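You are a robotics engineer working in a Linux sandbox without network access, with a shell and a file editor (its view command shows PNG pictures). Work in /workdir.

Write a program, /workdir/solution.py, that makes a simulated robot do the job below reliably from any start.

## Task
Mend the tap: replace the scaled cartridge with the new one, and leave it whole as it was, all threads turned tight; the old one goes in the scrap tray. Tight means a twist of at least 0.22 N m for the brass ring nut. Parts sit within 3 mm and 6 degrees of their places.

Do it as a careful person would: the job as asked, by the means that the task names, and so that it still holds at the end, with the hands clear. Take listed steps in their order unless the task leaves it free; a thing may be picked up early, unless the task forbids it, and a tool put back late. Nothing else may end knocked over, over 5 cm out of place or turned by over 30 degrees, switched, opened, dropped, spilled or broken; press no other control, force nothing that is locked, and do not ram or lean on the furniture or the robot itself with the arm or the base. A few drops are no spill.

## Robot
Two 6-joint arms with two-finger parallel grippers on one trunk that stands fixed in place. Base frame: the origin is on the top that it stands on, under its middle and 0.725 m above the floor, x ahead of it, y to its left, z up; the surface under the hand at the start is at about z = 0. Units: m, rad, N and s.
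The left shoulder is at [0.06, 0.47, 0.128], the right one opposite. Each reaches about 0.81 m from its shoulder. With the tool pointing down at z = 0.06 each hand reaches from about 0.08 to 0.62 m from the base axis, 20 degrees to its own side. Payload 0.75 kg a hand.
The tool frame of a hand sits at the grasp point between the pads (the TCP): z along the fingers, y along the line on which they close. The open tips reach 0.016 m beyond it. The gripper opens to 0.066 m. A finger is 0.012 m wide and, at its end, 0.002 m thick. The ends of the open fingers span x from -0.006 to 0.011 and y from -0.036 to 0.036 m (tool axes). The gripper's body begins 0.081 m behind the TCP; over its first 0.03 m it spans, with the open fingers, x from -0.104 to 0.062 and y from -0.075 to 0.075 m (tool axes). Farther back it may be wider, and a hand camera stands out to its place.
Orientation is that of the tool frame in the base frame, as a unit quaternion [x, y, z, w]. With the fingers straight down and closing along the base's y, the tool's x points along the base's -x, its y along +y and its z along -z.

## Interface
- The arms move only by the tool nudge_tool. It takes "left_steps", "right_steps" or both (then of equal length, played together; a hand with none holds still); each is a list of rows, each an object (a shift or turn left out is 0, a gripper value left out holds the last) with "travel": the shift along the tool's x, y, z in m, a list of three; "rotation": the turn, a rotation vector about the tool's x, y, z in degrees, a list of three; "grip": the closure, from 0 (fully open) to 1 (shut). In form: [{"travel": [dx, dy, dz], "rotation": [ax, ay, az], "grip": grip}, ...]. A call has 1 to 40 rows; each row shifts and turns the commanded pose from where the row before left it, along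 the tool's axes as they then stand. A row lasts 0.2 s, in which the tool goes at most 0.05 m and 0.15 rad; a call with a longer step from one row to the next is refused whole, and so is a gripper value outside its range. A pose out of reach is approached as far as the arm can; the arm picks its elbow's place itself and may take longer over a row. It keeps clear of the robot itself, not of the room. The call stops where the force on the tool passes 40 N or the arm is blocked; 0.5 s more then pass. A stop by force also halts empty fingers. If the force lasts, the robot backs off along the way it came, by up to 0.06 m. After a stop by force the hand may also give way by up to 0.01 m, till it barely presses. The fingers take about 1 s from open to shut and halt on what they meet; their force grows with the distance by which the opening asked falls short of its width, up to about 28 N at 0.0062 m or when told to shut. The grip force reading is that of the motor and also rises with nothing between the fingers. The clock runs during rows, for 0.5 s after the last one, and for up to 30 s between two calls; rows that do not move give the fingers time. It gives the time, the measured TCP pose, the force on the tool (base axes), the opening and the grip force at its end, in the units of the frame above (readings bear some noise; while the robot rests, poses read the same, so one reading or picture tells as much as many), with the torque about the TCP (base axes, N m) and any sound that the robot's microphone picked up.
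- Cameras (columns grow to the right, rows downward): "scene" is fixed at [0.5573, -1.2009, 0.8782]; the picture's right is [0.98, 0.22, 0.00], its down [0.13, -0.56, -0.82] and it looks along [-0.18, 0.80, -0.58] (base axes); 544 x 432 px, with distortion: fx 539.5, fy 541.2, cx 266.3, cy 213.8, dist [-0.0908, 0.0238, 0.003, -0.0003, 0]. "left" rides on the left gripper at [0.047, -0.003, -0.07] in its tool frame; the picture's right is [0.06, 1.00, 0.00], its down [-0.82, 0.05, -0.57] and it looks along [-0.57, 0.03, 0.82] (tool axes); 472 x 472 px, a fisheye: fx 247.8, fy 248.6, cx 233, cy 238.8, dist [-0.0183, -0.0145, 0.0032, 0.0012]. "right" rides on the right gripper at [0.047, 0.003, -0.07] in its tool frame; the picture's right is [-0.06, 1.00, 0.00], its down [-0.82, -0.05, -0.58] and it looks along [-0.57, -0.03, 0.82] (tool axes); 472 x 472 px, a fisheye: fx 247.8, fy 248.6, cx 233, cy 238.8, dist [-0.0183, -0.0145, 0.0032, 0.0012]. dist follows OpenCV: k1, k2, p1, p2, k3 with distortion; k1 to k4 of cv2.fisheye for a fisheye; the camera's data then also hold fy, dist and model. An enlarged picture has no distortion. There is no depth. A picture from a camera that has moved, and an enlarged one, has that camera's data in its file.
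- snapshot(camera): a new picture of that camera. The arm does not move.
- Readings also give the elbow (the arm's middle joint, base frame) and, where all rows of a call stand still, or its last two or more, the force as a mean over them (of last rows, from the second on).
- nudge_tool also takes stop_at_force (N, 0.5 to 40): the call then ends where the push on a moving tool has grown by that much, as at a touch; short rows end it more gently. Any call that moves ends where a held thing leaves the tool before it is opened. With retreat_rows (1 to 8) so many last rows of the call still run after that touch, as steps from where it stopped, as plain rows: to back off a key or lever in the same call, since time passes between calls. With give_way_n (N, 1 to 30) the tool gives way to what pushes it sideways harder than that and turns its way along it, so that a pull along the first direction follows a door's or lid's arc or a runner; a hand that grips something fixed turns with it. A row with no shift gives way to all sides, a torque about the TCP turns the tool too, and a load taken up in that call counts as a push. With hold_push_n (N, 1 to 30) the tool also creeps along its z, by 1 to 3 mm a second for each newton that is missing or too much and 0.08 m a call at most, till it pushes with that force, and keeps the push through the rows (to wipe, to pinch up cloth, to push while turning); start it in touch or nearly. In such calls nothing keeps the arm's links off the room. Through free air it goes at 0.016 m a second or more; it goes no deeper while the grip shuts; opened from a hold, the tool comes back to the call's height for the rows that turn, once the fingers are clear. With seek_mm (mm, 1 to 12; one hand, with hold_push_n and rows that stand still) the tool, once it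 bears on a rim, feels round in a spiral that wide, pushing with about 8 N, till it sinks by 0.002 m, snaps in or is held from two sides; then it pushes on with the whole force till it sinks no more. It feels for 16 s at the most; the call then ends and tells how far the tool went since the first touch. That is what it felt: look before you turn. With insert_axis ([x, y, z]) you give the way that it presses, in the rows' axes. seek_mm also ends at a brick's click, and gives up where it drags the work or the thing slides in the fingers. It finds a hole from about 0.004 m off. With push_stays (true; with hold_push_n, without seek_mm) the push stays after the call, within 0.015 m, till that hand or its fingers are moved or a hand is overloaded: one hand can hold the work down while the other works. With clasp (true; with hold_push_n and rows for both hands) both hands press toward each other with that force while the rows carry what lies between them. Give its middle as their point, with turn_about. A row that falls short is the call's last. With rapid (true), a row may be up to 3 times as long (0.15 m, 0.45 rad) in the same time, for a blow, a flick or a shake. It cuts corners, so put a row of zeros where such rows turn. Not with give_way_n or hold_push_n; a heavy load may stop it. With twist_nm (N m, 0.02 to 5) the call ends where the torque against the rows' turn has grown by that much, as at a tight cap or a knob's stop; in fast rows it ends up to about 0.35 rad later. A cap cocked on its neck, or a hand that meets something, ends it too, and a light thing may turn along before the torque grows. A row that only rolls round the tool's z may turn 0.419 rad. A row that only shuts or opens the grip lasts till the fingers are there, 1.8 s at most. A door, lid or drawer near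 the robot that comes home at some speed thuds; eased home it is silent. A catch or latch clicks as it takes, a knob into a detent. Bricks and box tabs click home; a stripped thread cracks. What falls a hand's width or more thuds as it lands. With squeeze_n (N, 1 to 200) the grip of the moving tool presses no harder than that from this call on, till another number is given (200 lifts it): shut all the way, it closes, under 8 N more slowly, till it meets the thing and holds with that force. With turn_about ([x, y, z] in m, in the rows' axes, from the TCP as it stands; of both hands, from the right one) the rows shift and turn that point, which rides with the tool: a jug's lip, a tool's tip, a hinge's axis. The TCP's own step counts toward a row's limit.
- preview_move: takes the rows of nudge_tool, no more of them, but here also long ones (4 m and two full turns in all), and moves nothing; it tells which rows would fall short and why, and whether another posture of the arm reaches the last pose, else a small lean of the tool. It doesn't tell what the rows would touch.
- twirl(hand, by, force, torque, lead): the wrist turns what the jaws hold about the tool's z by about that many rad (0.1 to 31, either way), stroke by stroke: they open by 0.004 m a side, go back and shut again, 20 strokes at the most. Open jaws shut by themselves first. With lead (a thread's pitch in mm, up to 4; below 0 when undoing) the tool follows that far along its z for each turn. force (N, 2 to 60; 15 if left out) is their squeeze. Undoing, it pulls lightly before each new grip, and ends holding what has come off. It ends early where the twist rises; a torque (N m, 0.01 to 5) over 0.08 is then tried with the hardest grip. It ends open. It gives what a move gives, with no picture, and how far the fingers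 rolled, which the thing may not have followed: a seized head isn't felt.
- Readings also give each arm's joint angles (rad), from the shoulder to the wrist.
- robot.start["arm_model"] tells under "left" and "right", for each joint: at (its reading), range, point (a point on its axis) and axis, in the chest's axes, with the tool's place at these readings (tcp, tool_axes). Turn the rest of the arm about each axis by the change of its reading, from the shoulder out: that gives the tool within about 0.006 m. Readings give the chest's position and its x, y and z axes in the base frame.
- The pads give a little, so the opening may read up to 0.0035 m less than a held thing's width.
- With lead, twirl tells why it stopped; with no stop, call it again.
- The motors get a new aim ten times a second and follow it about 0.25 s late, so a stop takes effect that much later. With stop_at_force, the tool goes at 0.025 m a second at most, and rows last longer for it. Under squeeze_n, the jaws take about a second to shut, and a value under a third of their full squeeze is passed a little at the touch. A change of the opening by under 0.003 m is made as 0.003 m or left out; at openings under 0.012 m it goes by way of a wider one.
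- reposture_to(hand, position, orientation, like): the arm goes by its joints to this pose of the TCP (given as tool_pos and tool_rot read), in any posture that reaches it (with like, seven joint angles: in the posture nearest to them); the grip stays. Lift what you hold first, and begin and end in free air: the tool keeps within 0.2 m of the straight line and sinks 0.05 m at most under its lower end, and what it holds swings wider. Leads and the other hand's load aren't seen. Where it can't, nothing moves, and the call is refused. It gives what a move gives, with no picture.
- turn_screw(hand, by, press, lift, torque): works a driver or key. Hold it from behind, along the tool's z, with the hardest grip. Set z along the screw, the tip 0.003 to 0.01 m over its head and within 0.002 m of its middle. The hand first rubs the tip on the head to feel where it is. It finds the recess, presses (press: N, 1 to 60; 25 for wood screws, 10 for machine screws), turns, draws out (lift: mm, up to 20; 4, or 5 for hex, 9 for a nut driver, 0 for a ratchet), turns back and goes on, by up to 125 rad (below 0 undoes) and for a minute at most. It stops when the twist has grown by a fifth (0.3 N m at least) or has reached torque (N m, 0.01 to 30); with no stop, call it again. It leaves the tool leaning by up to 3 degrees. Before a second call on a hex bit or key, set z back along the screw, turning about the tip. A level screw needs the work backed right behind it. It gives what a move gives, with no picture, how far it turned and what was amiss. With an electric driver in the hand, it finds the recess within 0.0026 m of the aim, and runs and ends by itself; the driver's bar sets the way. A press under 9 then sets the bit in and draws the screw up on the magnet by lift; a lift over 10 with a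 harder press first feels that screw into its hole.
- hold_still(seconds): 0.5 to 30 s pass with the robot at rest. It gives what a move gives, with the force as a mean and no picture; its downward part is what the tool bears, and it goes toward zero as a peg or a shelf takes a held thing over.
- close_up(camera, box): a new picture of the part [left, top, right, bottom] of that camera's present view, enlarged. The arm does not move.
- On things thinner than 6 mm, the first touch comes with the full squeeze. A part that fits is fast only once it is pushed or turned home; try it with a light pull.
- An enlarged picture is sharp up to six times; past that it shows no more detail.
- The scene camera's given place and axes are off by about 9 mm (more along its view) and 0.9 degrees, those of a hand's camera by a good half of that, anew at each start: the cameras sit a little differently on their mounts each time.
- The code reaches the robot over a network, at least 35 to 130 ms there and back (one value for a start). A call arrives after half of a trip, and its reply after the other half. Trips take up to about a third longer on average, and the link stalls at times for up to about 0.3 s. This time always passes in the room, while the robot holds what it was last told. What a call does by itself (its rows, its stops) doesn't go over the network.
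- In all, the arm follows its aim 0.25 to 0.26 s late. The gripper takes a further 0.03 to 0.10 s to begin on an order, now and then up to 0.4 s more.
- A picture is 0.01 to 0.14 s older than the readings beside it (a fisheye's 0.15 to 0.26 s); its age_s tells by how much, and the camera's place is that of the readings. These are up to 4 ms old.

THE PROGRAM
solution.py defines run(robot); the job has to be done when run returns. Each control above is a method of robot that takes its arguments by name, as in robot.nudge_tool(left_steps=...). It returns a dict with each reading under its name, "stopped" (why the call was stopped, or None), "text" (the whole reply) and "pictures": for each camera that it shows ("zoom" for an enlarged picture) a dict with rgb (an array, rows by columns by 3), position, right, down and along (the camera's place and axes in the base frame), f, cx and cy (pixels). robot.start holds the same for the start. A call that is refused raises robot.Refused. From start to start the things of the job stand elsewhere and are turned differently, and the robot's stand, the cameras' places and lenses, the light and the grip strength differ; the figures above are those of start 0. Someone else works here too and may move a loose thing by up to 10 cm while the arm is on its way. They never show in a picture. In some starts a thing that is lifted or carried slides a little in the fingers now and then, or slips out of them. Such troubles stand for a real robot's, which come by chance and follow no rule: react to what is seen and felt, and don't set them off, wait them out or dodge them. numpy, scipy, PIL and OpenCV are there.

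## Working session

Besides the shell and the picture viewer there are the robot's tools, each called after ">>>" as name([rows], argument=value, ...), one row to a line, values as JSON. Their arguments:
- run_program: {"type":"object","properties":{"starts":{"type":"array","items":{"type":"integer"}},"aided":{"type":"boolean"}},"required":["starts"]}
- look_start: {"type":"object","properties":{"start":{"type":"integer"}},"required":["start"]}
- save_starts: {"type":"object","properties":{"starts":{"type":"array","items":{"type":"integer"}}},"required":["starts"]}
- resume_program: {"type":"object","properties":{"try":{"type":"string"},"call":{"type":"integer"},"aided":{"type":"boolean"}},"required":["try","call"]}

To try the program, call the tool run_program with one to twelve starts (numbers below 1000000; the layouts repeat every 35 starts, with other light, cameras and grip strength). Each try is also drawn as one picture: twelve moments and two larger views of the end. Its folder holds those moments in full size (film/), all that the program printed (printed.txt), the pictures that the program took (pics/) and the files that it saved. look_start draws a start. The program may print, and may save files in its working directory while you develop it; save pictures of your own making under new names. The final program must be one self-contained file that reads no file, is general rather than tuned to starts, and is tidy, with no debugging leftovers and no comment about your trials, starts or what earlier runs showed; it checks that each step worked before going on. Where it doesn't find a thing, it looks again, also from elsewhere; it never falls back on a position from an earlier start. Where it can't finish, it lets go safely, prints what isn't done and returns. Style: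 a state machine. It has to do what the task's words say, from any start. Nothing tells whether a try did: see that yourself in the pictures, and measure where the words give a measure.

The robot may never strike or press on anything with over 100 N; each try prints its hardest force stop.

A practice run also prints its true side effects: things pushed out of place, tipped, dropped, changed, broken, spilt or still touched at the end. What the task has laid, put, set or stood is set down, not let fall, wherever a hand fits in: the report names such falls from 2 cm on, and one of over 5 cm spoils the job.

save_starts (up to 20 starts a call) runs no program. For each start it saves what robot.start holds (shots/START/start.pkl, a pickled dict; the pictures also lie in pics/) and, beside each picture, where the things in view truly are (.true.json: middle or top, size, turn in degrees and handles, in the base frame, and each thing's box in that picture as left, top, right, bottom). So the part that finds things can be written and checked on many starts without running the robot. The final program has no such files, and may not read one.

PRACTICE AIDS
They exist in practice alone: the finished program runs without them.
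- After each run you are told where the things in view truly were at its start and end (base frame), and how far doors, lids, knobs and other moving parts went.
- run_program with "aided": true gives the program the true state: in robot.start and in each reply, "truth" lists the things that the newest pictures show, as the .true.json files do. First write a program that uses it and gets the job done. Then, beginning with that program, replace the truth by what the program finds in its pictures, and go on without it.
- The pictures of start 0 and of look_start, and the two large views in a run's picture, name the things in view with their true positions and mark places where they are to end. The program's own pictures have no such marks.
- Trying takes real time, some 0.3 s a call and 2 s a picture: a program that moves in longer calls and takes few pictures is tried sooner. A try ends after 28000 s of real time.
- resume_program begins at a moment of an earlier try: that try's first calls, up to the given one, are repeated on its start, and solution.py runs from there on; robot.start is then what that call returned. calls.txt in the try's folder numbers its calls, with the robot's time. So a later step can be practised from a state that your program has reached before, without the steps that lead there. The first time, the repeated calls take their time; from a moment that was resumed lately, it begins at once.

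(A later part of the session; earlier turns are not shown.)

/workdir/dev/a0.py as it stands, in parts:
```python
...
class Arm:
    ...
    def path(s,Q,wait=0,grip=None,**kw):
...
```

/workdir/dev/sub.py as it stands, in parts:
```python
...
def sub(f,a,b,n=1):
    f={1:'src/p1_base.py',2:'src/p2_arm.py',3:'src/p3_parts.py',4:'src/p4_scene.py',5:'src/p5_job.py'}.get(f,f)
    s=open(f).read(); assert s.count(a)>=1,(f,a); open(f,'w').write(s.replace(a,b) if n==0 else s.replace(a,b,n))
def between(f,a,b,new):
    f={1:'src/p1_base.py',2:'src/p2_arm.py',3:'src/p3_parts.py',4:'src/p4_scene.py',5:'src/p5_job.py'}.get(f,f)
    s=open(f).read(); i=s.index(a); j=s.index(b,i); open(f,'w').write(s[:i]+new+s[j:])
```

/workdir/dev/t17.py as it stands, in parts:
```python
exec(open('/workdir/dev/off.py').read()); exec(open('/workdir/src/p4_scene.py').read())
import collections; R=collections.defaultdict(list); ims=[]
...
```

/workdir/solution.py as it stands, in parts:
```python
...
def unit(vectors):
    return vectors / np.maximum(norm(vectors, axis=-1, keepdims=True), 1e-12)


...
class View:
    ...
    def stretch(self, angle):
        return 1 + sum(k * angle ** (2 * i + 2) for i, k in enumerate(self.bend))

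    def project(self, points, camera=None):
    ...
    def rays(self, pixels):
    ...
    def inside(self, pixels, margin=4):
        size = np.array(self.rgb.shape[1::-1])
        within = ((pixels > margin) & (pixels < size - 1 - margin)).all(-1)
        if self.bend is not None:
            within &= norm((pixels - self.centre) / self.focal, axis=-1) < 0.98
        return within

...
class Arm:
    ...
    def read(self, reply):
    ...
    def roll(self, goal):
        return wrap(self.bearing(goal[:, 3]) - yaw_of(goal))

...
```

```bash
cd /workdir && cat src/p1_base.py src/p2_arm.py
```

```text
"""Mend a mixer tap: swap its scaled cartridge for the new one.

The right hand does the work, guided by its own camera. The blue plate under the tap is the
landmark: it gives the work frame (origin on the tap's axis, z up from the table, the spout
toward -x) and, seen from several sides, the errors of the arm's joints and camera mount.
"""
from collections import Counter
from contextlib import suppress
from dataclasses import dataclass
from itertools import cycle, islice, product

import cv2
import numpy as np
from numpy.linalg import inv, norm
from scipy.ndimage import gaussian_filter1d
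from scipy.spatial import cKDTree
from scipy.spatial.transform import Rotation

JOINTS = [0, 1, 3, 4, 5, 6]                       # the readings that belong to real joints
STIFFNESS = np.array([43, 265, 227, 78, 37, 10])  # of the joints, N m per rad
REACH = 0.585                                     # from the shoulder to the wrist, with a margin
ROLL = 2.9                                        # the wrist's roll to either side, with a margin
PAD = np.array([0.0025, 0.0, 0.008])              # where the pads hold best, in the tool frame
TIP = np.array([0.003, 0.0, 0.0155])              # the ends of the fingers, in the tool frame
OPEN = 0.066                                      # the widest opening of the fingers
LEANS = np.arange(0.0, 0.91, 0.15)                # with which the fingers may take a part
SWING = (0.9, 0.9 - np.pi / 2)                    # the two leans between which a part gets a quarter turn
YAWS = np.arange(0.0, 2 * np.pi, 0.2)             # at which a fallen part is looked for
SKEW = 0.7                                        # fingers that lean far point this much aside, to keep the wrist bent
DRAG = 3.0                                        # what friction adds to the upward force on the way down
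TOUCH = 4.0                                       # the force, beyond friction, that counts as a touch
ORIGIN = np.zeros(3)
UP = np.array([0.0, 0.0, 1.0])
LEVEL = np.array([1.0, 1.0, 0.0])

BOARD = 0.012                                     # height of the board's top
TRAVEL = 0.205                                    # height at which the hand and its load clear the tap
PLATE_HALF = np.array([0.06, 0.07, 0.01435])
PLATE_MIDDLE = np.array([0.0, 0.0, 0.02765])
PLATE_TOP = PLATE_MIDDLE[2] + PLATE_HALF[2]
DOTS = np.array([[-0.008, -0.005, 0.024], [-0.008, 0.005, 0.024]])   # blue and red, on the lever
TRAY_HALF = np.array([0.05, 0.065])
TRAY_FLOOR = 0.016
MOUTH = 0.0188                                    # radius of the rim round the cartridge's seat
NUT_HOME = 0.099                                  # height of the nut's foot when it is tight
PITCH = 0.0015
STROKE = np.radians(300)                          # a whole number of the nut's flats
TIGHT = 0.22                                      # the least twist that counts as tight, N m
ATTEMPTS = 6                                      # at each step of the job
LOOKOUTS = [(0.9, 0.34), (0.4, 0.28), (1.2, 0.38), (0.7, 0.24), (-0.1, 0.28)]   # bearing and distance from the shoulder
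CALIBRATION_VIEWS = [                             # the wrist's roll, the tool's place and its lean
    (0.0, [0, 0, 0.25], (0, 0)), (0.0, [-0.04, 0.07, 0.22], (-0.25, 0)), (0.0, [-0.04, -0.07, 0.22], (0.25, 0)),
    (0.0, [0.06, 0, 0.22], (0, 0.3)), (0.0, [-0.07, 0, 0.22], (0, -0.2)),
    *[(roll, [0, 0, 0.195], (0, 0)) for roll in (0.0, 1.2, 2.4, -1.2, -2.4)]]


class Trouble(Exception):
    """A step did not work."""


# ---------------------------------------------------------------- geometry

def pose(rotation=np.eye(3), place=ORIGIN):
    matrix = np.eye(4)
    matrix[:3, :3], matrix[:3, 3] = rotation, place
    return matrix


def apply(frame, points):
    return np.asarray(points) @ frame[:3, :3].T + frame[:3, 3]


def unit(vectors):
    return vectors / np.maximum(norm(vectors, axis=-1, keepdims=True), 1e-12)


def about(vector):
    return Rotation.from_rotvec(vector).as_matrix()


def rotvec(rotation):
    return Rotation.from_matrix(rotation).as_rotvec()


def tidy(rotation):
    return Rotation.from_matrix(rotation).as_matrix()


def turned(yaw):
    return about([0.0, 0.0, yaw])


def motion(six):
    """The frame given by a shift and a rotation vector."""
    return pose(about(six[3:]), six[:3])


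def heading(vector):
    return np.arctan2(vector[1], vector[0])


def wrap(angle):
    return (angle + np.pi) % (2 * np.pi) - np.pi


def beyond(values, slack):
    """By how much the values exceed the slack, either way."""
    return values - np.clip(values, -slack, slack)


def down(yaw, lean=0.0):
    """The tool pointing down, its camera looking toward the yaw, its fingers leaning that way too."""
    return turned(yaw) @ about([0.0, -lean, 0.0]) @ np.diag([-1.0, 1.0, -1.0])


def yaw_of(frame):
    """The yaw of an upright part, or of the tool as down() takes it."""
    return wrap(heading(frame[:, 1]) - np.pi / 2)


def raised(frame, rise):
    return pose(place=rise * UP) @ frame


def at_height(frame, height):
    return raised(frame, height - frame[2, 3])


def lean_of(tool):
    """The tool's lean, as down() takes it."""
    return np.arctan2(-tool[2, 0], -tool[2, 2])


def upright(frame):
    return frame[2, 2] > 0.95


def right_way_up(frame):
    return frame[2, 2] > 0.5


def on_side(frame):
    return abs(frame[2, 2]) < 0.5


def behind(solids, eye, points):
    """Which points upright cylinders about the z axis hide from the eye."""
    way = points - eye
    hidden = np.zeros(points.shape[:-1], bool)
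    nearest = -(way[..., :2] @ eye[:2]) / np.maximum((way[..., :2] ** 2).sum(-1), 1e-12)
    for radius, bottom, top in solids:
        ends = np.clip([(z - eye[2]) / (way[..., 2] + 1e-12) for z in (bottom, top)], 0, 1)
        share = np.clip(nearest, ends.min(0), ends.max(0))
        hidden |= (ends.min(0) < ends.max(0)) & (norm(eye[:2] + share[..., None] * way[..., :2], axis=-1) < radius)
    return hidden


def solve(residuals, start, scale, spread, rounds=3):
    """Robust least squares; spread is how far from zero each unknown is expected to lie."""
    x = np.array(start, float)
    for _ in range(rounds):
        r = residuals(x)
        slopes = np.transpose([(residuals(x + 1e-6 * e) - r) / 1e-6 for e in np.eye(len(x))])
        weights = 1 / (1 + (r / scale) ** 2) ** 2 / scale ** 2
        curvature = slopes.T @ (slopes * weights[:, None]) + np.diag(1 / np.square(spread))
        x -= np.linalg.solve(curvature, slopes.T @ (weights * r) + x / np.square(spread))
    return x


# ---------------------------------------------------------------- pictures

class View:
    """A picture of the hand camera, plain (a fisheye's) or enlarged, with the poses of camera and hand."""

    def __init__(self, picture, arm):
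        self.rgb = picture["rgb"].astype(np.float32)
        self.focal = np.array([picture["f"], picture.get("fy", picture["f"])])
        self.centre = np.array([picture["cx"], picture["cy"]])
        self.bend = picture["dist"] if picture.get("model") == "fisheye" else None
        self.q, self.gap, self.tool = arm.q, arm.gap, arm.tool()
        self.pose = self.tool @ arm.mount
        self.part, self.grasp = arm.part, arm.grasp

    def scale(self, point):
        """Pixels to the metre at this point."""
        return self.focal[0] / norm(point - self.pose[:3, 3])

    def stretch(self, angle):
        return 1 + sum(k * angle ** (2 * i + 2) for i, k in enumerate(self.bend))

    def project(self, points, camera=None):
        points = apply(inv(self.pose if camera is None else camera), points)
        if self.bend is None:
            flat = points[..., :2] / np.maximum(points[..., 2:], 1e-4)
        else:
            angle = np.arctan2(norm(points[..., :2], axis=-1, keepdims=True), points[..., 2:])
            flat = unit(points[..., :2]) * angle * self.stretch(angle)
        return flat * self.focal + self.centre

    def rays(self, pixels):
        flat = (np.asarray(pixels, float) - self.centre) / self.focal
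        if self.bend is None:
            local = unit(np.concatenate([flat, np.ones_like(flat[..., :1])], -1))
        else:
            angle = radius = norm(flat, axis=-1, keepdims=True)
            for _ in range(8):
                angle = radius / self.stretch(angle)
            local = np.concatenate([unit(flat) * np.sin(angle), np.cos(angle)], -1)
        return local @ self.pose[:3, :3].T

    def inside(self, pixels, margin=4):
        size = np.array(self.rgb.shape[1::-1])
        within = ((pixels > margin) & (pixels < size - 1 - margin)).all(-1)
        if self.bend is not None:
            within &= norm((pixels - self.centre) / self.focal, axis=-1) < 0.98
        return within

    def shows(self, points):
        """Which points lie in the picture and are not hidden by the fingers."""
        shown = self.inside(self.project(points))
        eye = apply(inv(self.tool), self.pose[:3, 3])
        way = apply(inv(self.tool), points) - eye
        for back in (-0.001, 0.001, 0.004, 0.008, 0.013, 0.019, 0.026, 0.034, 0.043, 0.053, 0.064, 0.076):
            share = (TIP[2] - back - eye[2]) / np.maximum(way[..., 2], 1e-6)
            ahead = eye[0] + share * way[..., 0] - TIP[0]
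            aside = np.abs(eye[1] + share * way[..., 1]) - self.gap / 2
            shown &= ((share > 1) | (np.abs(ahead) > 0.007 + 0.33 * back)
                      | (aside < -0.0015) | (aside > 0.004 + 0.3 * back))
        return shown

    def shows_beyond(self, points):
        """The same, for points that the part in the hand may hide as well."""
        if self.part is None:
            return self.shows(points)
        local = inv(self.tool @ self.grasp)
        solids = [(radius + 0.004, bottom - 0.004, top) for radius, bottom, top in self.part.solids]
        return self.shows(points) & ~behind(solids, apply(local, self.pose[:3, 3]), apply(local, points))

    def sample(self, pixels, image=None):
        columns, rows = np.moveaxis(pixels.astype(np.float32), -1, 0)
        image = self.rgb if image is None else image
        return cv2.remap(image, columns, rows, cv2.INTER_LINEAR, borderMode=cv2.BORDER_REPLICATE)

    def colours(self, points):
        return self.sample(self.project(points)[None])[0]

    def normals(self, points, outward, along):
        """The pixels of points on edges, and the edges' outward normals in the picture."""
        pixels = self.project(points)
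        normals = unit(self.project(points + 1e-4 * along) - pixels)[:, ::-1] * [1, -1]
        away = ((self.project(points + 1e-4 * outward) - pixels) * normals).sum(1)
        return pixels, normals * np.where(away < 0, -1, 1)[:, None]

    def profiles(self, pixels, normals, reach):
        """The colours across edges: offsets in pixels, and a row of colours for each edge point."""
        offsets = np.arange(-reach, reach + 0.1, 0.5)
        lines = pixels[:, None] + offsets[:, None] * normals[:, None]
        sideways = (normals[:, ::-1] * [1, -1])[:, None]
        return offsets, sum(self.sample(lines + k * sideways) for k in (-1, 0, 1)) / 3


class Map:
    """What a view shows on a square piece of a plane, which is the xy plane of a frame."""

    def __init__(self, view, frame, half, cell):
        steps = np.arange(-round(half / cell), round(half / cell) + 1) * cell
        self.cell = cell
        self.points = apply(frame, np.dstack([*np.meshgrid(steps, steps), np.zeros((len(steps),) * 2)]))
        self.rgb = view.sample(view.project(self.points))
        self.seen = view.shows_beyond(self.points)


def peaks(offsets, values):
    """Where along the offsets each row of values is highest."""
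    best, rows = np.clip(values.argmax(1), 1, len(offsets) - 2), np.arange(len(values))
    before, top, after = (values[rows, best + k] for k in (-1, 0, 1))
    between = np.clip(0.5 * (before - after) / np.minimum(before - 2 * top + after, -1e-9), -1, 1)
    return offsets[best] + between * (offsets[1] - offsets[0])


def summits(values, count, apart):
    """The cells of the highest peaks of a map that lie some cells apart."""
    values, found = values.astype(np.float32), []
    for _ in range(count):
        cell = np.unravel_index(values.argmax(), values.shape)
        found.append(cell)
        cv2.circle(values, (int(cell[1]), int(cell[0])), int(apart), -1e9, -1)
    return found


def blur(values, cells):
    return cv2.GaussianBlur(values.astype(np.float32), (0, 0), cells)


def blobs(values, cells):
    """By how much a map, blurred over so many cells, stands out from the highest pair of opposite neighbours."""
    values = blur(values, cells)
    shifts = np.round(3.5 * cells * np.array([[np.cos(yaw), np.sin(yaw)] for yaw in YAWS[YAWS < np.pi]])).astype(int)
    return values - np.max([np.roll(values, shift, (0, 1)) + np.roll(values, -shift, (0, 1)) for shift in shifts], 0) / 2


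def ratio(rgb, top, bottom):
    return np.log((rgb[..., top] + 8) / (rgb[..., bottom] + 8))


def blueness(rgb):
    return ratio(rgb, 2, 0)


def redness(rgb):
    return ratio(rgb, 0, 1)


# ---------------------------------------------------------------- arm

class Chain:
    """Kinematics of one arm, as its motors tell them."""

    def __init__(self, model, chest):
        self.zero = np.array(model["at"])[JOINTS]
        self.points = np.array(model["point"])[JOINTS] + chest
        self.axes = unit(np.array(model["axis"])[JOINTS])
        self.home = pose(tidy(np.transpose(model["tool_axes"])), model["tcp"] + chest)

    def forward(self, q):
        """The tool's pose at these joint angles, and its Jacobian."""
        link, axes, points = np.eye(4), [], []
        turns = Rotation.from_rotvec(self.axes * (q - self.zero)[:, None]).as_matrix()
        for turn, point, axis in zip(turns, self.points, self.axes):
            axes.append(link[:3, :3] @ axis)
            points.append(apply(link, point))
            link = link @ pose(turn, point - turn @ point)
        tool = link @ self.home
        return tool, np.c_[np.cross(axes, tool[:3, 3] - points), axes].T

    def inverse(self, goal, q):
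        """The joint angles, near q, that put the tool at the goal."""
        for _ in range(40):
            tool, jacobian = self.forward(q)
            error = np.r_[goal[:3, 3] - tool[:3, 3], rotvec(goal[:3, :3] @ tool[:3, :3].T)]
            if np.abs(error).max() < 1e-6:
                return q
            step = np.linalg.solve(jacobian.T @ jacobian + 1e-8 * np.eye(6), jacobian.T @ error)
            q = q + step * min(1.0, 0.4 / np.abs(step).max())
        raise Trouble("a pose is out of reach")


class Arm:
    """One arm with its hand camera. Its poses are the readings, corrected by what calibration found."""

    def __init__(self, robot, side):
        start = robot.start
        self.robot, self.side = robot, side
        self.chain = Chain(start["arm_model"][side], np.round(start["chest position"], 3))
        self.shoulder = self.chain.points[1]
        self.wrist = apply(inv(self.chain.home), self.chain.points[4])
        self.told_mount = inv(self.chain.home) @ told_pose(start["pictures"][side])
        self.correct(np.zeros(12))
        self.part = None                 # what the fingers hold
        self.grasp = None                # its pose in the tool frame
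        self.snapped = False             # whether a part was heard to snap in
        self.strain = 0.0                # the upward force whose bending of the arm is being offset
        self.waist_stuck = False
        self.read(start)
        self.lens = View(start["pictures"][side], self)

    # --- the model

    def correct(self, errors):
        """Take on errors of the base's height, of the joints after the waist and of the camera's mount."""
        self.lift, self.offsets = errors[0], np.r_[0.0, errors[1:6]]
        self.mount = motion(errors[6:]) @ self.told_mount

    def read(self, reply):
        q = np.array(reply[self.side + "_joint angles"])[JOINTS]
        tool, jacobian = self.chain.forward(q)
        rounding, levers = reply[self.side + "_tool_pos"] - tool[:3, 3], jacobian[:3]
        self.q = q + levers.T @ np.linalg.solve(levers @ levers.T + 0.01 * np.eye(3), rounding)
        force = np.array(reply.get(self.side + "_mean force", reply[self.side + "_ft_force"]))
        self.borne, self.aside = force[2], force * LEVEL
        self.twist = reply[self.side + "_ft_torque"][2]
        self.gap = reply[self.side + "_finger_gap"]
        self.stopped = reply["stopped"]
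        self.snapped |= "snap" in str(reply.get("heard"))

    def tool(self, q=None):
        return raised(self.chain.forward((self.q if q is None else q) + self.offsets)[0], self.lift)

    def height(self):
        return self.tool()[2, 3]

    def bearing(self, place):
        """The tool's yaw over this place with the wrist in the middle of its roll."""
        return heading(place[:2] - self.shoulder[:2])

    def roll(self, goal):
        return wrap(self.bearing(goal[:, 3]) - yaw_of(goal))

    def joints(self, goal, near=None):
        if near is None:
            near = np.array([self.bearing(goal[:, 3]), 0.3, 1.4, 0.0, 1.4, self.roll(goal)])
        return self.chain.inverse(raised(goal, -self.lift), near + self.offsets) - self.offsets

    def bending(self, newtons):
        """How an upward force bends the joints, and how that shifts and turns the tool."""
        jacobian = self.chain.forward(self.q)[1]
        angles = newtons * jacobian[2] / STIFFNESS
        return angles, jacobian[:3] @ angles, jacobian[3:] @ angles

    def reaches(self, goal):
        return norm(apply(goal, self.wrist) - self.shoulder) < REACH

    def suits(self, goal):
        """Whether the arm can work at the goal: clear of its base, within its reach and roll, its wrist bent."""
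        if self.reaches(raised(goal, 0.04)) and norm((apply(goal, self.wrist) - self.shoulder) * LEVEL) > 0.15:
            with suppress(Trouble):
                q = self.joints(goal)
                return abs(q[5]) < ROLL and q[4] > 0.3
        return False

    def within_reach(self, goal):
        """The goal, drawn level toward the shoulder as far as is needed to reach it."""
        for _ in range(100):
            if self.reaches(goal):
                break
            goal = pose(place=turned(self.bearing(goal[:, 3])) @ [-0.004, 0, 0]) @ goal
        return goal

    # --- pictures

    def view(self, picture):
        self.q = self.chain.inverse(told_pose(picture) @ inv(self.told_mount), self.q)
        return View(picture, self)

    def snapshot(self):
        return self.view(self.robot.snapshot(camera=self.side)["pictures"][self.side])

    def close_up(self, middle, half):
        """An enlarged view of a box with these half sides."""
        corners = middle + np.multiply(half, [[x, y, z] for x in (-1, 1) for y in (-1, 1) for z in (-1, 1)])
        pixels = self.lens.project(corners, self.tool() @ self.mount)
        size = np.array(self.lens.rgb.shape[1::-1])
        low = np.clip(pixels.min(0), 50, size - 90)
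        high = np.clip(pixels.max(0), low + 40, size - 50)
        box = [int(edge) for edge in (*low, *high)]
        return self.view(self.robot.close_up(camera=self.side, box=box)["pictures"]["zoom"])

    # --- moves; the joints are soft, so each one shifts the command by what the measured pose lacks

    def nudge(self, rows, **options):
        for first in range(0, len(rows), 40):
            self.read(self.robot.nudge_tool(**{self.side + "_steps": rows[first:first + 40]}, **options))
            if self.stopped:
                return

    def open_to(self, gap):
        self.nudge([{"grip": float(np.clip(1 - gap / OPEN, 0, 1))}])

    def follow(self, path):
        rows, before = [], self.chain.forward(self.q)[0]
        for q in path:
            after = self.chain.forward(q)[0]
            step, before = inv(before) @ after, after
            rows.append(row(step[:3, 3], rotvec(step[:3, :3])))
        self.nudge(rows + [row()] * 2)
        self.strain = 0.0

    def move(self, goal, step=0.025):
        """Take the tool in a straight line to the goal. It comes to rest some millimetres off."""
        last, here = self.joints(goal), self.tool()
        way = goal[:3, 3] - here[:3, 3]
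        turn = np.abs(last - self.q)[[0, 3, 5]].sum() + norm(goal[:3, 2] - here[:3, 2])
        count = int(max(norm(way) / step, turn / 0.12)) + 1
        path = []
        for share in np.arange(1, count + 1) / count:
            q = self.q + share * (last - self.q)
            path.append(self.joints(pose(self.tool(q)[:3, :3], here[:3, 3] + share * way), q))
        self.follow(path)
        if self.stopped:
            raise Trouble(self.stopped)

    def travel(self, goal):
        """Go to the goal, or as near as the arm reaches, high enough on the way to clear everything."""
        here, goal = self.tool(), self.within_reach(goal)
        if norm(goal[:2, 3] - here[:2, 3]) > 0.03 or norm(goal[:3, :3] - here[:3, :3]) > 0.3:
            if here[2, 3] < TRAVEL - 0.02:
                self.move(self.within_reach(at_height(here, TRAVEL + 0.01)))
            if goal[2, 3] < TRAVEL:
                self.move(self.within_reach(at_height(goal, TRAVEL)))
        self.move(goal)

    def miss(self, goal, tip):
        """How far, along the level, a point of the tool frame is from where the goal would put it."""
        return (apply(goal, tip) - apply(self.tool(), tip)) * LEVEL

    def steer(self, goal, rise, tip=PAD, gain=0.6):
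        """One short step up or down that also brings the tip nearer to its vertical at the goal.

        A push or pull bends the arm sideways too, which would jam a part in its seat; that is offset."""
        here, miss, waist = self.tool(), self.miss(goal, tip), self.q[0]
        across = turned(self.bearing(here[:, 3]))[:, 1]
        if self.waist_stuck and abs(miss @ across) > 0.0004:
            miss += 0.0007 * np.sign(miss @ across) * across
        shift = np.clip(gain * miss, -0.004, 0.004) + rise * UP
        lean = np.clip(gain * beyond(rotvec(here[:3, :3].T @ goal[:3, :3]), 0.004), -0.02, 0.02)
        strain = 0.0 if self.stopped else np.clip(beyond(self.borne, 2 * DRAG), self.strain - 15, self.strain + 15)
        if rise > 0 > strain:      # the joints' friction makes the reading of a steady pull waver
            strain = min(strain, self.strain)
        _, bent, tipped = self.bending(strain - self.strain)
        shift = (shift - bent * LEVEL) @ here[:3, :3] - np.cross(lean, tip)
        self.nudge([row(shift, lean - tipped @ here[:3, :3])] + [row()] * 3)
        self.strain = 0.0 if self.stopped else strain
        self.waist_stuck = abs(self.q[0] - waist) < 0.0005

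    def descend(self, goal, tip=PAD, limit=TOUCH, fine=0.002, coarse=0.008, gain=0.6):
        """Come down to the goal in ever shorter steps. False if something bears the tool before that."""
        for _ in range(60):
            left = self.height() - goal[2, 3]
            if left < 0.4 * fine:
                return True
            self.steer(goal, -np.clip(left / 3, fine, coarse), tip, gain)
            if self.borne > DRAG + limit or self.stopped:
                break
        return False

    def trim(self, goal, tip=PAD, within=0.001):
        """Steer sideways until the tip is on its vertical, without letting the arm sink."""
        for _ in range(8):
            if norm(self.miss(goal, tip)) < within:
                return
            self.steer(goal, np.clip(0.5 * (goal[2, 3] - self.height()), 0.0, 0.002), tip)

    def pull(self, rise, limit):
        """Draw the tool up by this much, giving way to what pushes it aside. False if it is held back."""
        goal = raised(self.tool(), rise)
        for _ in range(40):
            if self.height() > goal[2, 3]:
                return True
            give = beyond(self.aside, TOUCH) / 1000 - beyond(self.miss(goal, PAD), 0.001)
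            self.steer(pose(place=give) @ goal, 0.003, gain=0.4)
            if self.borne < -limit or self.stopped:
                break
        return False

    def push_more(self, newtons):
        """Wind the joints up so that the tool presses straight down this much harder."""
        self.follow([self.q - self.bending(newtons)[0]])

    def ease(self):
        """Take the push or pull off the tool."""
        for _ in range(12):
            if not -3 * DRAG < self.borne < DRAG + 2:
                self.steer(self.tool(), np.clip((self.borne - DRAG) / 3000, -0.004, 0.004), gain=0.0)

    def seek(self):
        """Let a part that bears on a rim feel its way in."""
        self.nudge([row()] * 10, hold_push_n=8, seek_mm=4, insert_axis=(-self.tool()[2, :3]).tolist())

    def swing(self, lean):
        """Swing the fingers round the held part to this lean. It is pressed and dragged on the board to stay level."""
        start, first = self.tool(), lean_of(self.tool())
        for angle in np.linspace(first, lean, 14):
            pads = apply(start, PAD) + 0.015 * (angle - first) * turned(yaw_of(start))[:, 0]
            pads[2] = apply(self.tool(), PAD)[2] + (self.borne - 13) / 2000
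            self.move(pose(down(yaw_of(start), angle), pads) @ pose(place=-PAD))
        self.grasp = pose((inv(self.tool()) @ start)[:3, :3], PAD) @ pose(place=-PAD) @ self.grasp

    def spin(self, angle, step, pitch=0.0, **options):
        """Roll the tool about its own axis, following a thread of this pitch."""
        count = int(abs(angle) / step) + 1
        self.nudge([row(pitch * angle / count / (2 * np.pi) * UP, angle / count * UP)] * count, **options)

    def mean_twist(self):
        readings = [self.twist]
        for _ in range(3):
            self.read(self.robot.hold_still(seconds=0.5))
            readings.append(self.twist)
        return np.mean(readings)


def row(travel=ORIGIN, rotation=ORIGIN):
    return {"travel": travel.tolist(), "rotation": np.degrees(rotation).tolist()}


def told_pose(picture):
    return pose(tidy(np.c_[picture["right"], picture["down"], picture["along"]]), picture["position"])
```

```bash
cd /workdir && cat src/p3_parts.py; cat dev/spy.py
```

```text
# ---------------------------------------------------------------- the parts and their outlines

@dataclass(eq=False)
class Part:
    """A round part. Its frame lies in the middle of its foot, z up; the lever's handle is toward -x."""
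    name: str
    solids: tuple        # cylinders that hide what is behind them: radius, bottom, top
    rings: tuple         # round edges: radius, height, fillet
    width: float         # the opening of the fingers that hold it
    hold: float          # the height on it at which the pads take it
    seat: float          # the height of its foot in the tap
    rim: float           # the height of its foot where it may first catch on the way in
    push: float          # the force with which it is lowered into its place
    tints: tuple         # between these lies its blueness, taken from that of the board
    hollow: tuple = ()   # round edges that show only from below
    proof: float = 0.5   # the share of its outline that has to be seen when it has fallen over

    @property
    def radius(self):
        return self.solids[0][0]

    @property
    def height(self):
        return self.solids[-1][2]

    def middle(self, frame):
        return apply(frame, self.height / 2 * UP)

    def pads(self, frame):
        """Where the pads take it as it rests."""
        return apply(frame, (self.hold if right_way_up(frame) or self in CARTRIDGES else self.height / 3) * UP)


BRASS = (-9, -0.9)
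NOT_BLUE = (-9, 0.2)
CARTRIDGE = dict(solids=((0.0175, 0.0, 0.035), (0.011, 0.035, 0.042), (0.0058, 0.042, 0.063)),
                 rings=((0.0173, 0.0, 0), (0.0174, 0.035, 0), (0.0112, 0.036, 0), (0.0056, 0.0627, 0)),
                 width=0.0107, hold=0.0555, seat=0.074, rim=0.107, push=14)
OLD = Part("scaled cartridge", tints=(-1.3, -0.2), proof=0.45, **CARTRIDGE)
NEW = Part("new cartridge", tints=(0.6, 9), proof=0.35, **CARTRIDGE)
CARTRIDGES = OLD, NEW
NUT = Part("brass ring nut", ((0.0245, 0.0, 0.014),), ((0.024, 0.0, 0), (0.0243, 0.0137, 0), (0.0114, 0.0135, 0)),
           width=0.048, hold=0.011, seat=0.1035, rim=0.108, push=5, tints=BRASS,
           hollow=((0.0202, 0.0, 0), (0.0112, 0.0125, 0)))
DOME = Part("chrome dome", ((0.028, 0.0, 0.016), (0.022, 0.016, 0.023)),
            ((0.028, 0.0, 0), (0.028, 0.0235, 0.0072), (0.012, 0.0235, 0)),
            width=0.0542, hold=0.0105, seat=0.097, rim=0.114, push=6, tints=(-0.5, 0.4),
            hollow=((0.0257, 0.0, 0), (0.012, 0.0225, 0)))
LEVER = Part("tap lever", ((0.021, 0.0, 0.024),), ((0.021, 0.024, 0.002), (0.0192, 0.024, 0)),
             width=0.0412, hold=0.012, seat=0.121, rim=0.137, push=6, tints=(-0.5, 0.4),
             hollow=((0.0068, 0.0, 0),), proof=0.58)
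HANDLE_MIDDLE = np.array([-0.0475, 0.0, 0.0212])
HANDLE_HALF = np.array([0.0275, 0.009, 0.0028])
WIGGLES = np.array([pose(turned(0.03 * turn), [0.0015 * x, 0.0015 * y, 0])       # tried round a fallen part's pose
                    for turn in range(-4, 5) for x in range(-2, 3) for y in range(-2, 3)])


def toppled(part, yaw, tilt=np.pi / 2):
    """The pose of a part whose body lies on the origin, its foot toward the yaw and its x down."""
    rotation = turned(yaw + np.pi) @ about([0.0, tilt, 0.0])
    return pose(rotation, part.radius * UP - part.solids[0][2] / 2 * rotation[:, 2])


def lowest(part, frame):
    return apply(frame, bulk(part))[:, 2].min()


def propped(part, frame, tilts=np.arange(0.0, 0.81, 0.1)):
    """The poses that a fallen lever or cartridge has there if one of its ends rests on something."""
    body, yaw, flat = pose(place=apply(frame, part.solids[0][2] / 2 * UP)), heading(-frame[:, 2]), np.pi / 2
    if part is LEVER:
        yaw, flat = yaw_of(frame) + np.pi, 0.0 if right_way_up(frame) else np.pi
    tilted = [body @ toppled(part, yaw, flat - tilt) for tilt in tilts]
    return [raised(its, lowest(part, frame) - lowest(part, its)) for its in tilted]


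def falls(part):
    """The poses, other than upright, in which the part is looked for when it has fallen on the origin."""
    upturned = pose(about([np.pi, 0.0, 0.0]), part.height * UP)
    if part is LEVER:
        return [its for yaw in YAWS for its in propped(part, pose(turned(yaw)) @ upturned, (0.0, 0.45))]
    return [toppled(part, yaw) for yaw in YAWS] * (part is not DOME) + [upturned] * (part not in CARTRIDGES)


def circle(radius, spacing=0.0015):
    """Outward and tangent directions round a level circle."""
    angles = np.linspace(0, 2 * np.pi, int(2 * np.pi * radius / spacing) + 12, endpoint=False)
    outward = np.c_[np.cos(angles), np.sin(angles), 0 * angles]
    return outward, np.cross(UP, outward)


def segment(first, last, outward, spacing=0.0015):
    """Points along a straight edge, with their outward and tangent directions."""
    points = np.linspace(first, last, int(norm(last - first) / spacing) + 3)[1:-1]
    return points, np.broadcast_to(outward, points.shape), np.broadcast_to(unit(last - first), points.shape)


def ring_outline(eye, radius, height, fillet):
    outward, along = circle(radius)
    points = (radius - fillet) * outward + (height - fillet) * UP
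    if not fillet:
        return points, outward, along
    side = unit(np.cross(points - eye, along))
    side *= np.sign(side[:, 2:])
    rounded = (side * outward).sum(1) > 0
    return (points + fillet * side)[rounded], side[rounded], along[rounded]


def box_outline(eye, middle, half, fillet, spacing):
    """The edges that make the silhouette of a rounded box."""
    for axis, along in enumerate(np.eye(3)):
        others = [(axis + 1) % 3, (axis + 2) % 3]
        for signs in ((-1, -1), (-1, 1), (1, -1), (1, 1)):
            if (signs * (eye - middle)[others] > half[others]).sum() == 1:
                corner = np.zeros(3)
                corner[others] = signs
                centre = middle + corner * (half - fillet)
                side = unit(np.cross(centre - eye, along))
                side *= np.sign(side @ corner)
                centre += fillet * side
                yield segment(centre - along * (half - fillet), centre + along * (half - fillet), side, spacing)


def joined(edges):
    return [np.vstack(column) for column in zip(*edges)]


def outline(part, view, frame):
    """The part's edges that the view can show: points, outward and tangent directions, in the part's frame."""
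    eye = apply(inv(frame), view.pose[:3, 3])
    edges = [ring_outline(eye, *ring) for ring in part.rings]
    for radius, bottom, top in part.solids[:1 if part is DOME else None]:
        if norm(eye[:2]) > radius:
            for sign in (-1, 1):
                side = turned(heading(eye) + sign * np.arccos(radius / norm(eye[:2])))[:, 0]
                edges.append(segment(radius * side + bottom * UP, radius * side + top * UP, side))
    if part is LEVER and right_way_up(frame):
        outward, along = circle(0.003)
        edges += [(dot + 0.003 * outward, outward, along) for dot in DOTS]
    if part is LEVER and not upright(frame):
        edges += [ring_outline(eye, part.radius, 0.0, 0), *box_outline(eye, HANDLE_MIDDLE, HANDLE_HALF, 0.002, 0.0015)]
    cores = [(radius - 0.0007, bottom + 0.0005, top - 0.002) for radius, bottom, top in part.solids]
    outside = joined(edges)
    edges = [[column[~behind(cores, eye, outside[0])] for column in outside]]
    if unit(eye)[2] < -0.6:
        edges += [ring_outline(eye, *ring) for ring in part.hollow]
    points, outward, along = joined(edges)
    shown = view.shows(apply(frame, points))
    return points[shown], outward[shown], along[shown]


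def in_picture(view, frame, points, outward, along):
    return view.normals(apply(frame, points), outward @ frame[:3, :3].T, along @ frame[:3, :3].T)


def likeliest(part, view, frames, grain):
    """Of these poses, about a grain apart, the one that lays the part's outline on the most edges."""
    middle = frames[len(frames) // 2]
    points, outward, along = outline(part, view, middle)
    if len(points) < 20:
        return middle
    normals = in_picture(view, middle, points, outward, along)[1]
    soft = max(0.45 * grain * view.scale(middle[:3, 3]), 1.0)
    shades = blur(np.log(view.rgb + 30), soft)
    pixels = view.project(np.array([apply(frame, points) for frame in frames]))
    steps = view.sample(pixels + soft * normals, shades) - view.sample(pixels - soft * normals, shades)
    return frames[np.tanh(norm(steps, axis=-1) / 0.2).mean(1).argmax()]


def best(matches):
    return max(matches, key=lambda match: match[1])


def refine(part, view, frame, axes, spread):
    """Pull the part's pose onto the edges near its outline. It may move in the given axes by about the spread.

    Gives the pose and the share of the outline that then lies on an edge."""
    scale, share = view.scale(frame[:3, 3]), 0.0
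    for reach in (0.002, 0.0012, 0.0008):
        points, outward, along = outline(part, view, frame)
        if len(points) < 20:
            return frame, 0.0
        pixels, normals = in_picture(view, frame, points, outward, along)
        span = max(reach * scale, 2.0)
        offsets, colours = view.profiles(pixels, normals, round(span) + 4)
        steps = norm(gaussian_filter1d(np.log(colours + 30), 2.0, axis=1, order=1, mode="nearest"), axis=-1)
        crests = (steps > np.roll(steps, 1, 1)) & (steps >= np.roll(steps, -1, 1)) & (np.abs(offsets) <= span)
        merit = crests * (steps > 0.012) * np.tanh(steps / 0.08) * (1.5 - (offsets / span) ** 2)
        found = merit.max(1) > 0
        marks, normals = (pixels + offsets[merit.argmax(1), None] * normals)[found], normals[found]
        local = apply(inv(axes) @ frame, points[found])

        def misses(x):
            return ((view.project(apply(axes @ motion(x), local)) - marks) * normals).sum(1) / scale

        x = solve(misses, np.zeros(6), 0.6 * reach, spread)
        frame = axes @ motion(x) @ inv(axes) @ frame
        share = (np.abs(misses(x)) < 0.0005).sum() / len(points)
    return frame, share


def surface(solids):
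    return np.vstack([radius * circle(radius, 0.02)[0] + z * UP for radius, *ends in solids for z in ends])


def bulk(part):
    """Points that mark out the room that the part takes."""
    handle = HANDLE_MIDDLE + HANDLE_HALF * list(product((-1, 0, 1), (-1, 1), (0,)))
    return np.vstack([surface(part.solids)] + [handle] * (part is LEVER))


def clearance(tool, gap, points):
    """About how far the nearest of these points is from the fingers and the gripper's body."""
    x, y, z = apply(inv(tool), points).T
    back = TIP[2] - z
    fingers = np.max([np.abs(x - TIP[0]) - 0.008 - 0.33 * back, np.abs(y) - gap / 2 - 0.003 - 0.35 * back, -back], 0)
    body = np.max([x - 0.065, -0.105 - x, np.abs(y) - 0.075, z + 0.07], 0)
    return np.minimum(fingers, body).min()


# ================= dev harness (not part of the final program)
import pickle, time, traceback
def tilt(frame): return np.arccos(np.clip(frame[2, 2], -1.0, 1.0))
np.set_printoptions(precision=1, suppress=True, linewidth=200)
_LOG = open('log.txt', 'w'); _S = dict(n=0, truth={}, last=None, views=[], job=None, t=0, free=[])
def log(*a): _LOG.write(f"{_S['n']} " + ' '.join(str(x) for x in a) + '\n'); _LOG.flush()
class Spy:
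    def __init__(s, robot): s.r = robot; s.start = robot.start; s.Refused = robot.Refused; s.note(robot.start); _S['first'] = dict(_S['truth'])
    def note(s, r):
        _S['now'] = {t['name']: t for t in r.get('truth') or [] if 'centre' in t}; _S['truth'].update(_S['now'])
    def __getattr__(s, name):
        def f(**kw):
            _S['n'] += 1; r = _S['last'] = getattr(s.r, name)(**kw)
            _S.setdefault('trace', []).append(dict(n=_S['n'], name=name, fn=[f.name for f in traceback.extract_stack()[-7:-1]], kw=kw, r={k: v for k, v in r.items() if k not in ('pictures', 'text', 'truth')}, truth=r.get('truth') if r.get('pictures') else None, tap=_S['job'] and _S['job'].scene.tap))
            if r.get('pictures'): s.note(r); _S['pic'] = list(r['pictures'].values())[0]
            if r['stopped']: log('STOP', r['stopped'][:130].replace('; the commanded pose is now the measured one', ''))
            if r.get('heard'): log('HEARD', r['heard'], 'fz', r['right_ft_force'][2])
            return r
        return f
def _true(part):
    t = _S['now'].get(part.name); 
    if t is None or 'W' not in _S: return None
    return apply(_S['W'], t['centre']), t['yaw'], t.get('tilt', 0), t['size']
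def _err(part, F):
    t = _true(part)
    if t is None: return ''
    loc = lambda p: apply(inv(_S['job'].scene.tap), p) * 1000
    if F is None: return f'TRUE at {loc(t[0])} tilt {t[2]}'
    return f"err {(apply(F, [-.027 * (part is LEVER), 0, part.height / 2]) - t[0]) * 1000} tilt {np.degrees(tilt(F)):.0f}/{t[2]}"
def _hook(cls, name, after):
    f = getattr(cls, name)
    def g(self, *a, **k):
        r = f(self, *a, **k); after(self, r, *a, **k); return r
    g.__name__ = name; setattr(cls, name, g)
def _keep(kind, part, guess, res=None):
    a = _S['job'].arm; p = dict(_S['pic']); p['rgb'] = cv2.imencode('.png', p['rgb'])[1]
    _S['views'].append(dict(kind=kind, n=_S['n'], part=part and part.name, guess=guess, res=res, pic=p, tool=a.tool(), mount=a.mount, gap=a.gap, tap=_S['job'].scene.tap, grey=_S['job'].scene.grey, true=part and _true(part), W=_S.get('W'), now=_S['now']))
_refine = refine
def refine(*a, **k):
    r = _refine(*a, **k); _S.setdefault('sh', []).append(round(float(r[1]), 2)); return r
def _sh(): return max(_S.pop('sh', [0]))
def _cal(self, r):
    a = self.arm; d = _S['first'].get('chrome dome')
    if d: _S['W'] = self.tap @ inv(pose(turned(np.radians(d['yaw'] + 90)), [*d['centre'][:2], 0]))
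    _S['tap0'] = self.tap
    log('calib', self.tap[:2, 3] * 1000, round(np.degrees(yaw_of(self.tap)) - 90, 1), 'lift', round(a.lift * 1000, 1), np.degrees(a.offsets[1:]), (a.mount - a.told_mount)[:3, 3] * 1000)
def _loc(self, r, part, guess, *a, **k):
    _keep('locate', part, guess, r); log('locate', part.name, None if r is None else apply(inv(self.tap), r[:3, 3]) * 1000, '' if r is None or part is not LEVER else 'yaw %.1f' % np.degrees(wrap(yaw_of(r) - yaw_of(self.tap))), _sh(), _err(part, r))
def _inh(self, r):
    part, grasp = self.arm.part, self.arm.grasp
    _keep('hand', part, grasp, r); log('hand', part.name, None if r is None else f"{r[:3, 3] * 1000} d {(r - grasp)[:3, 3] * 1000} {np.degrees(rotvec(r[:3, :3] @ grasp[:3, :3].T))}", _sh(), self.arm.gap, _err(part, None if r is None else self.arm.tool() @ r))
_fp = fit_plate
def fit_plate(*a):
    r = _fp(*a); _S['marks'] = np.r_[on_each_side(r[1][0]), on_each_side(plate_outline(a[0], r[0])[0])]; return r
def _tap(self, r, guess, reaches):
    d = inv(_S['tap0']) @ self.tap; t = _S['now'].get('mixer tap body'); e = ''
    if t and 'W' in _S: e = 'err %s' % ((apply(self.tap, [-.0313, 0, .06]) - apply(_S['W'], t['centre']))[:2] * 1000)
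    if not r or min(_S['marks']) < 18: _keep('tap', None, None)
    log('tap', r, _S['marks'], d[:2, 3] * 1000, round(np.degrees(yaw_of(d)), 1), e)
def _tray(self, r, view, *a):
    t = _S['truth'].get('scrap tray'); _keep('tray', None, None)
    if r: log('tray', apply(inv(self.tap), self.tray[:3, 3])[:2] * 1000, '' if not (t and 'W' in _S) else (self.tray[:3, 3] - apply(_S['W'], t['centre']))[:2] * 1000)
def _desc(self, r, goal, tip=PAD, *a, **k):
    h = _S['job'].hand
    if not r: log(' touch', 'tip', apply(inv(_S['job'].scene.tap) @ self.tool(), tip) * 1000, 'fz', self.borne)
def _rd(self, r, reply):
    if self.side == 'right' and _S.get('trace'): _S['trace'][-1].update(tool=self.tool(), q=self.q)
_hook(Arm, 'read', _rd)
_steer = Arm.steer
def _st(self, goal, rise, *a, **k):
    z = self.height(); _steer(self, goal, rise, *a, **k)
    if abs(rise) > .0025 and (self.height() - z) / rise > .85: _S['free'].append((np.sign(rise), self.borne))
Arm.steer = _st
_hook(Scene, 'calibrate', _cal); _hook(Scene, 'locate', _loc); _hook(Scene, 'in_hand', _inh); _hook(Scene, 'fit_tap', _tap); _hook(Scene, 'spot_tray', _tray); _hook(Arm, 'descend', _desc)
_hook(Arm, 'seek', lambda self, r: log(' SEEK ->', apply(inv(_S['job'].scene.tap), _S['job'].hand.foot()) * 1000))
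_hook(Arm, 'mean_twist', lambda self, r: _S.setdefault('tw', []).append(f'{np.degrees(self.q[5]):.0f}:{r * 100:.0f}'))
_hook(Wrench, 'pull_tight', lambda self, r: log('TIGHT', r, 'foot', round(self.foot * 1000, 1), 'grip', _S['last'].get('right_grasp_force'), 'gap', self.arm.gap, *_S.pop('tw')[-9:]))
_hook(Scene, 'in_tray', lambda self, r, f: log('in_tray', r))
def _sv(self, r):
    t = _S['truth'].get('plumbing board'); e = ''
    if t and 'W' in _S: e = [round(1000 * self.off_board(apply(_S['W'] @ pose(turned(np.radians(t['yaw'])), t['centre']), [x * .32, y * .13, 0]))) for x in (-1, 1) for y in (-1, 1)]
    log('board', norm(self.board[:2] - self.board[1:3], axis=1) * 1000, 'corners off', e)
_hook(Scene, 'survey', _sv)
_pull = Arm.pull
def _pl(self, *a):
    n = _S['n']; r = _pull(self, *a); F = np.array([d['r']['right_ft_force'] for d in _S['trace'][n:]] or [[0, 0, 0]])
    log(' pull', self.part and self.part.name, r, 'fz', F[:, 2].min(), 'side', round(norm(F[:, :2], axis=1).max())); return r
Arm.pull = _pl
_init = Trouble.__init__
def _tr(self, *a): log('TROUBLE', *a, 'gap', _S['job'] and _S['job'].arm.gap); _init(self, *a)
Trouble.__init__ = _tr
def run(robot):
    job = _S['job'] = Job(Spy(robot)); t = time.process_time()
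    try: job.run()
    finally:
        f = np.array(_S['free'] or [(0, 0)]); d = f[f[:, 0] < 0, 1]
        log('end cpu', round(time.process_time() - t), 'drag', np.percentile(d, [10, 50, 90]) if len(d) else '')
        pickle.dump(_S['views'], open('views.pkl', 'wb')); pickle.dump((_S['trace'], _S.get('W')), open('trace.pkl', 'wb'))
```

```bash
cd /workdir && cat dev/sub.py; tools/mk final; awk 'length > 120 {print FILENAME": "FNR": "length}' src/*.py; python - <<'E'
import ast,re
s=open('/workdir/solution.py').read(); t=ast.parse(s)
names=set()
for n in ast.walk(t):
    if isinstance(n,(ast.FunctionDef,ast.ClassDef)): names.add(n.name)
for n in t.body:
    if isinstance(n,ast.Assign):
        for x in n.targets:
            if isinstance(x,ast.Name): names.add(x.id)
for n in ast.walk(t):
    if isinstance(n,ast.Attribute) and isinstance(n.ctx,ast.Store): names.add(n.attr)
for n in sorted(names):
    c=len(re.findall(r'\b'+n+r'\b',s))
    if c<2: print('unused',n)
E
python -m pycodestyle --max-line-length=120 solution.py 2>&1 | head; python -m pyflakes solution.py
```

```text
import os; os.chdir('/workdir')
def sub(f,a,b,n=1):
    f={1:'src/p1_base.py',2:'src/p2_arm.py',3:'src/p3_parts.py',4:'src/p4_scene.py',5:'src/p5_job.py'}.get(f,f)
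    s=open(f).read(); assert s.count(a)>=1,(f,a); open(f,'w').write(s.replace(a,b) if n==0 else s.replace(a,b,n))
def between(f,a,b,new):
    f={1:'src/p1_base.py',2:'src/p2_arm.py',3:'src/p3_parts.py',4:'src/p4_scene.py',5:'src/p5_job.py'}.get(f,f)
    s=open(f).read(); i=s.index(a); j=s.index(b,i); open(f,'w').write(s[:i]+new+s[j:])
src/p1_base.py: 299: 121
unused rays
python3.13: No module named pycodestyle
python3.13: No module named pyflakes
```

```bash
cd /workdir && grep -l "\.rays(" dev/*.py tools/*; python - <<'E'
import sys; sys.path.insert(0,'/workdir/dev')
from sub import *
between(1,"    def rays(self, pixels):","    def inside(self","")
between(1,"    def stretch(self, angle):","    def project(self","")
sub(1,"""            flat = unit(points[..., :2]) * angle * self.stretch(angle)
""","""            flat = unit(points[..., :2]) * (angle + sum(k * angle ** (2 * i + 3) for i, k in enumerate(self.bend)))
""")
sub(1,"""    return values - np.max([np.roll(values, shift, (0, 1)) + np.roll(values, -shift, (0, 1)) for shift in shifts], 0) / 2
""","""    pairs = [np.roll(values, shift, (0, 1)) + np.roll(values, -shift, (0, 1)) for shift in shifts]
    return values - np.max(pairs, 0) / 2
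""")
E
tools/mk final; awk 'length > 120 {print FILENAME": "FNR": "length}' src/*.py
cat > tools/lint <<'E'
#!/usr/bin/env python
import ast,re,builtins
s=open('/workdir/solution.py').read(); t=ast.parse(s)
names=set(); glob=set(dir(builtins))
for n in ast.walk(t):
    if isinstance(n,(ast.FunctionDef,ast.ClassDef)): names.add(n.name)
    if isinstance(n,ast.Attribute) and isinstance(n.ctx,ast.Store): names.add(n.attr)
    if isinstance(n,ast.alias): names.add(n.asname or n.name); glob.add(n.asname or n.name)
for n in t.body:
    if isinstance(n,(ast.FunctionDef,ast.ClassDef)): glob.add(n.name)
    if isinstance(n,ast.Assign):
        for x in n.targets:
            if isinstance(x,ast.Name): names.add(x.id); glob.add(x.id)
for n in sorted(names):
    if len(re.findall(r'\b'+n+r'\b',s))<2: print('unused',n)
def funcs(body):
    for n in body:
        if isinstance(n,ast.FunctionDef): yield n
        elif isinstance(n,ast.ClassDef): yield from funcs(n.body)
for f in funcs(t.body):
    st={n.id for n in ast.walk(f) if isinstance(n,ast.Name) and isinstance(n.ctx,ast.Store)}|{n.arg for n in ast.walk(f) if isinstance(n,ast.arg)}|{n.name for n in ast.walk(f) if isinstance(n,(ast.FunctionDef,ast.ExceptHandler)) and n is not f and n.name}
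    ld={n.id for n in ast.walk(f) if isinstance(n,ast.Name) and isinstance(n.ctx,ast.Load)}
    if st-ld-{'_','self'}: print(f.name,'unused local',st-ld-{'_','self'})
    if ld-st-glob: print(f.name,'undefined',ld-st-glob)
    if st&(glob-{'_'}): print(f.name,'shadows',st&glob)
for i,l in enumerate(s.split('\n')):
    if len(l)>120: print('long',i+1)
E
chmod +x tools/lint; tools/lint
```

```text
peaks shadows {'best'}
```

```bash
cd /workdir && python - <<'E'
import sys; sys.path.insert(0,'/workdir/dev')
from sub import *
between(1,"    best, rows = np.clip(values.argmax(1)","\n\ndef summits","""    columns, rows = np.clip(values.argmax(1), 1, len(offsets) - 2), np.arange(len(values))
    before, top, after = (values[rows, columns + k] for k in (-1, 0, 1))
    between = np.clip(0.5 * (before - after) / np.minimum(before - 2 * top + after, -1e-9), -1, 1)
    return offsets[columns] + between * (offsets[1] - offsets[0])
""")
E
tools/mk final; tools/lint; tools/mk; rm -rf src_044; cp -r src src_044
```

```text
(no output)
```

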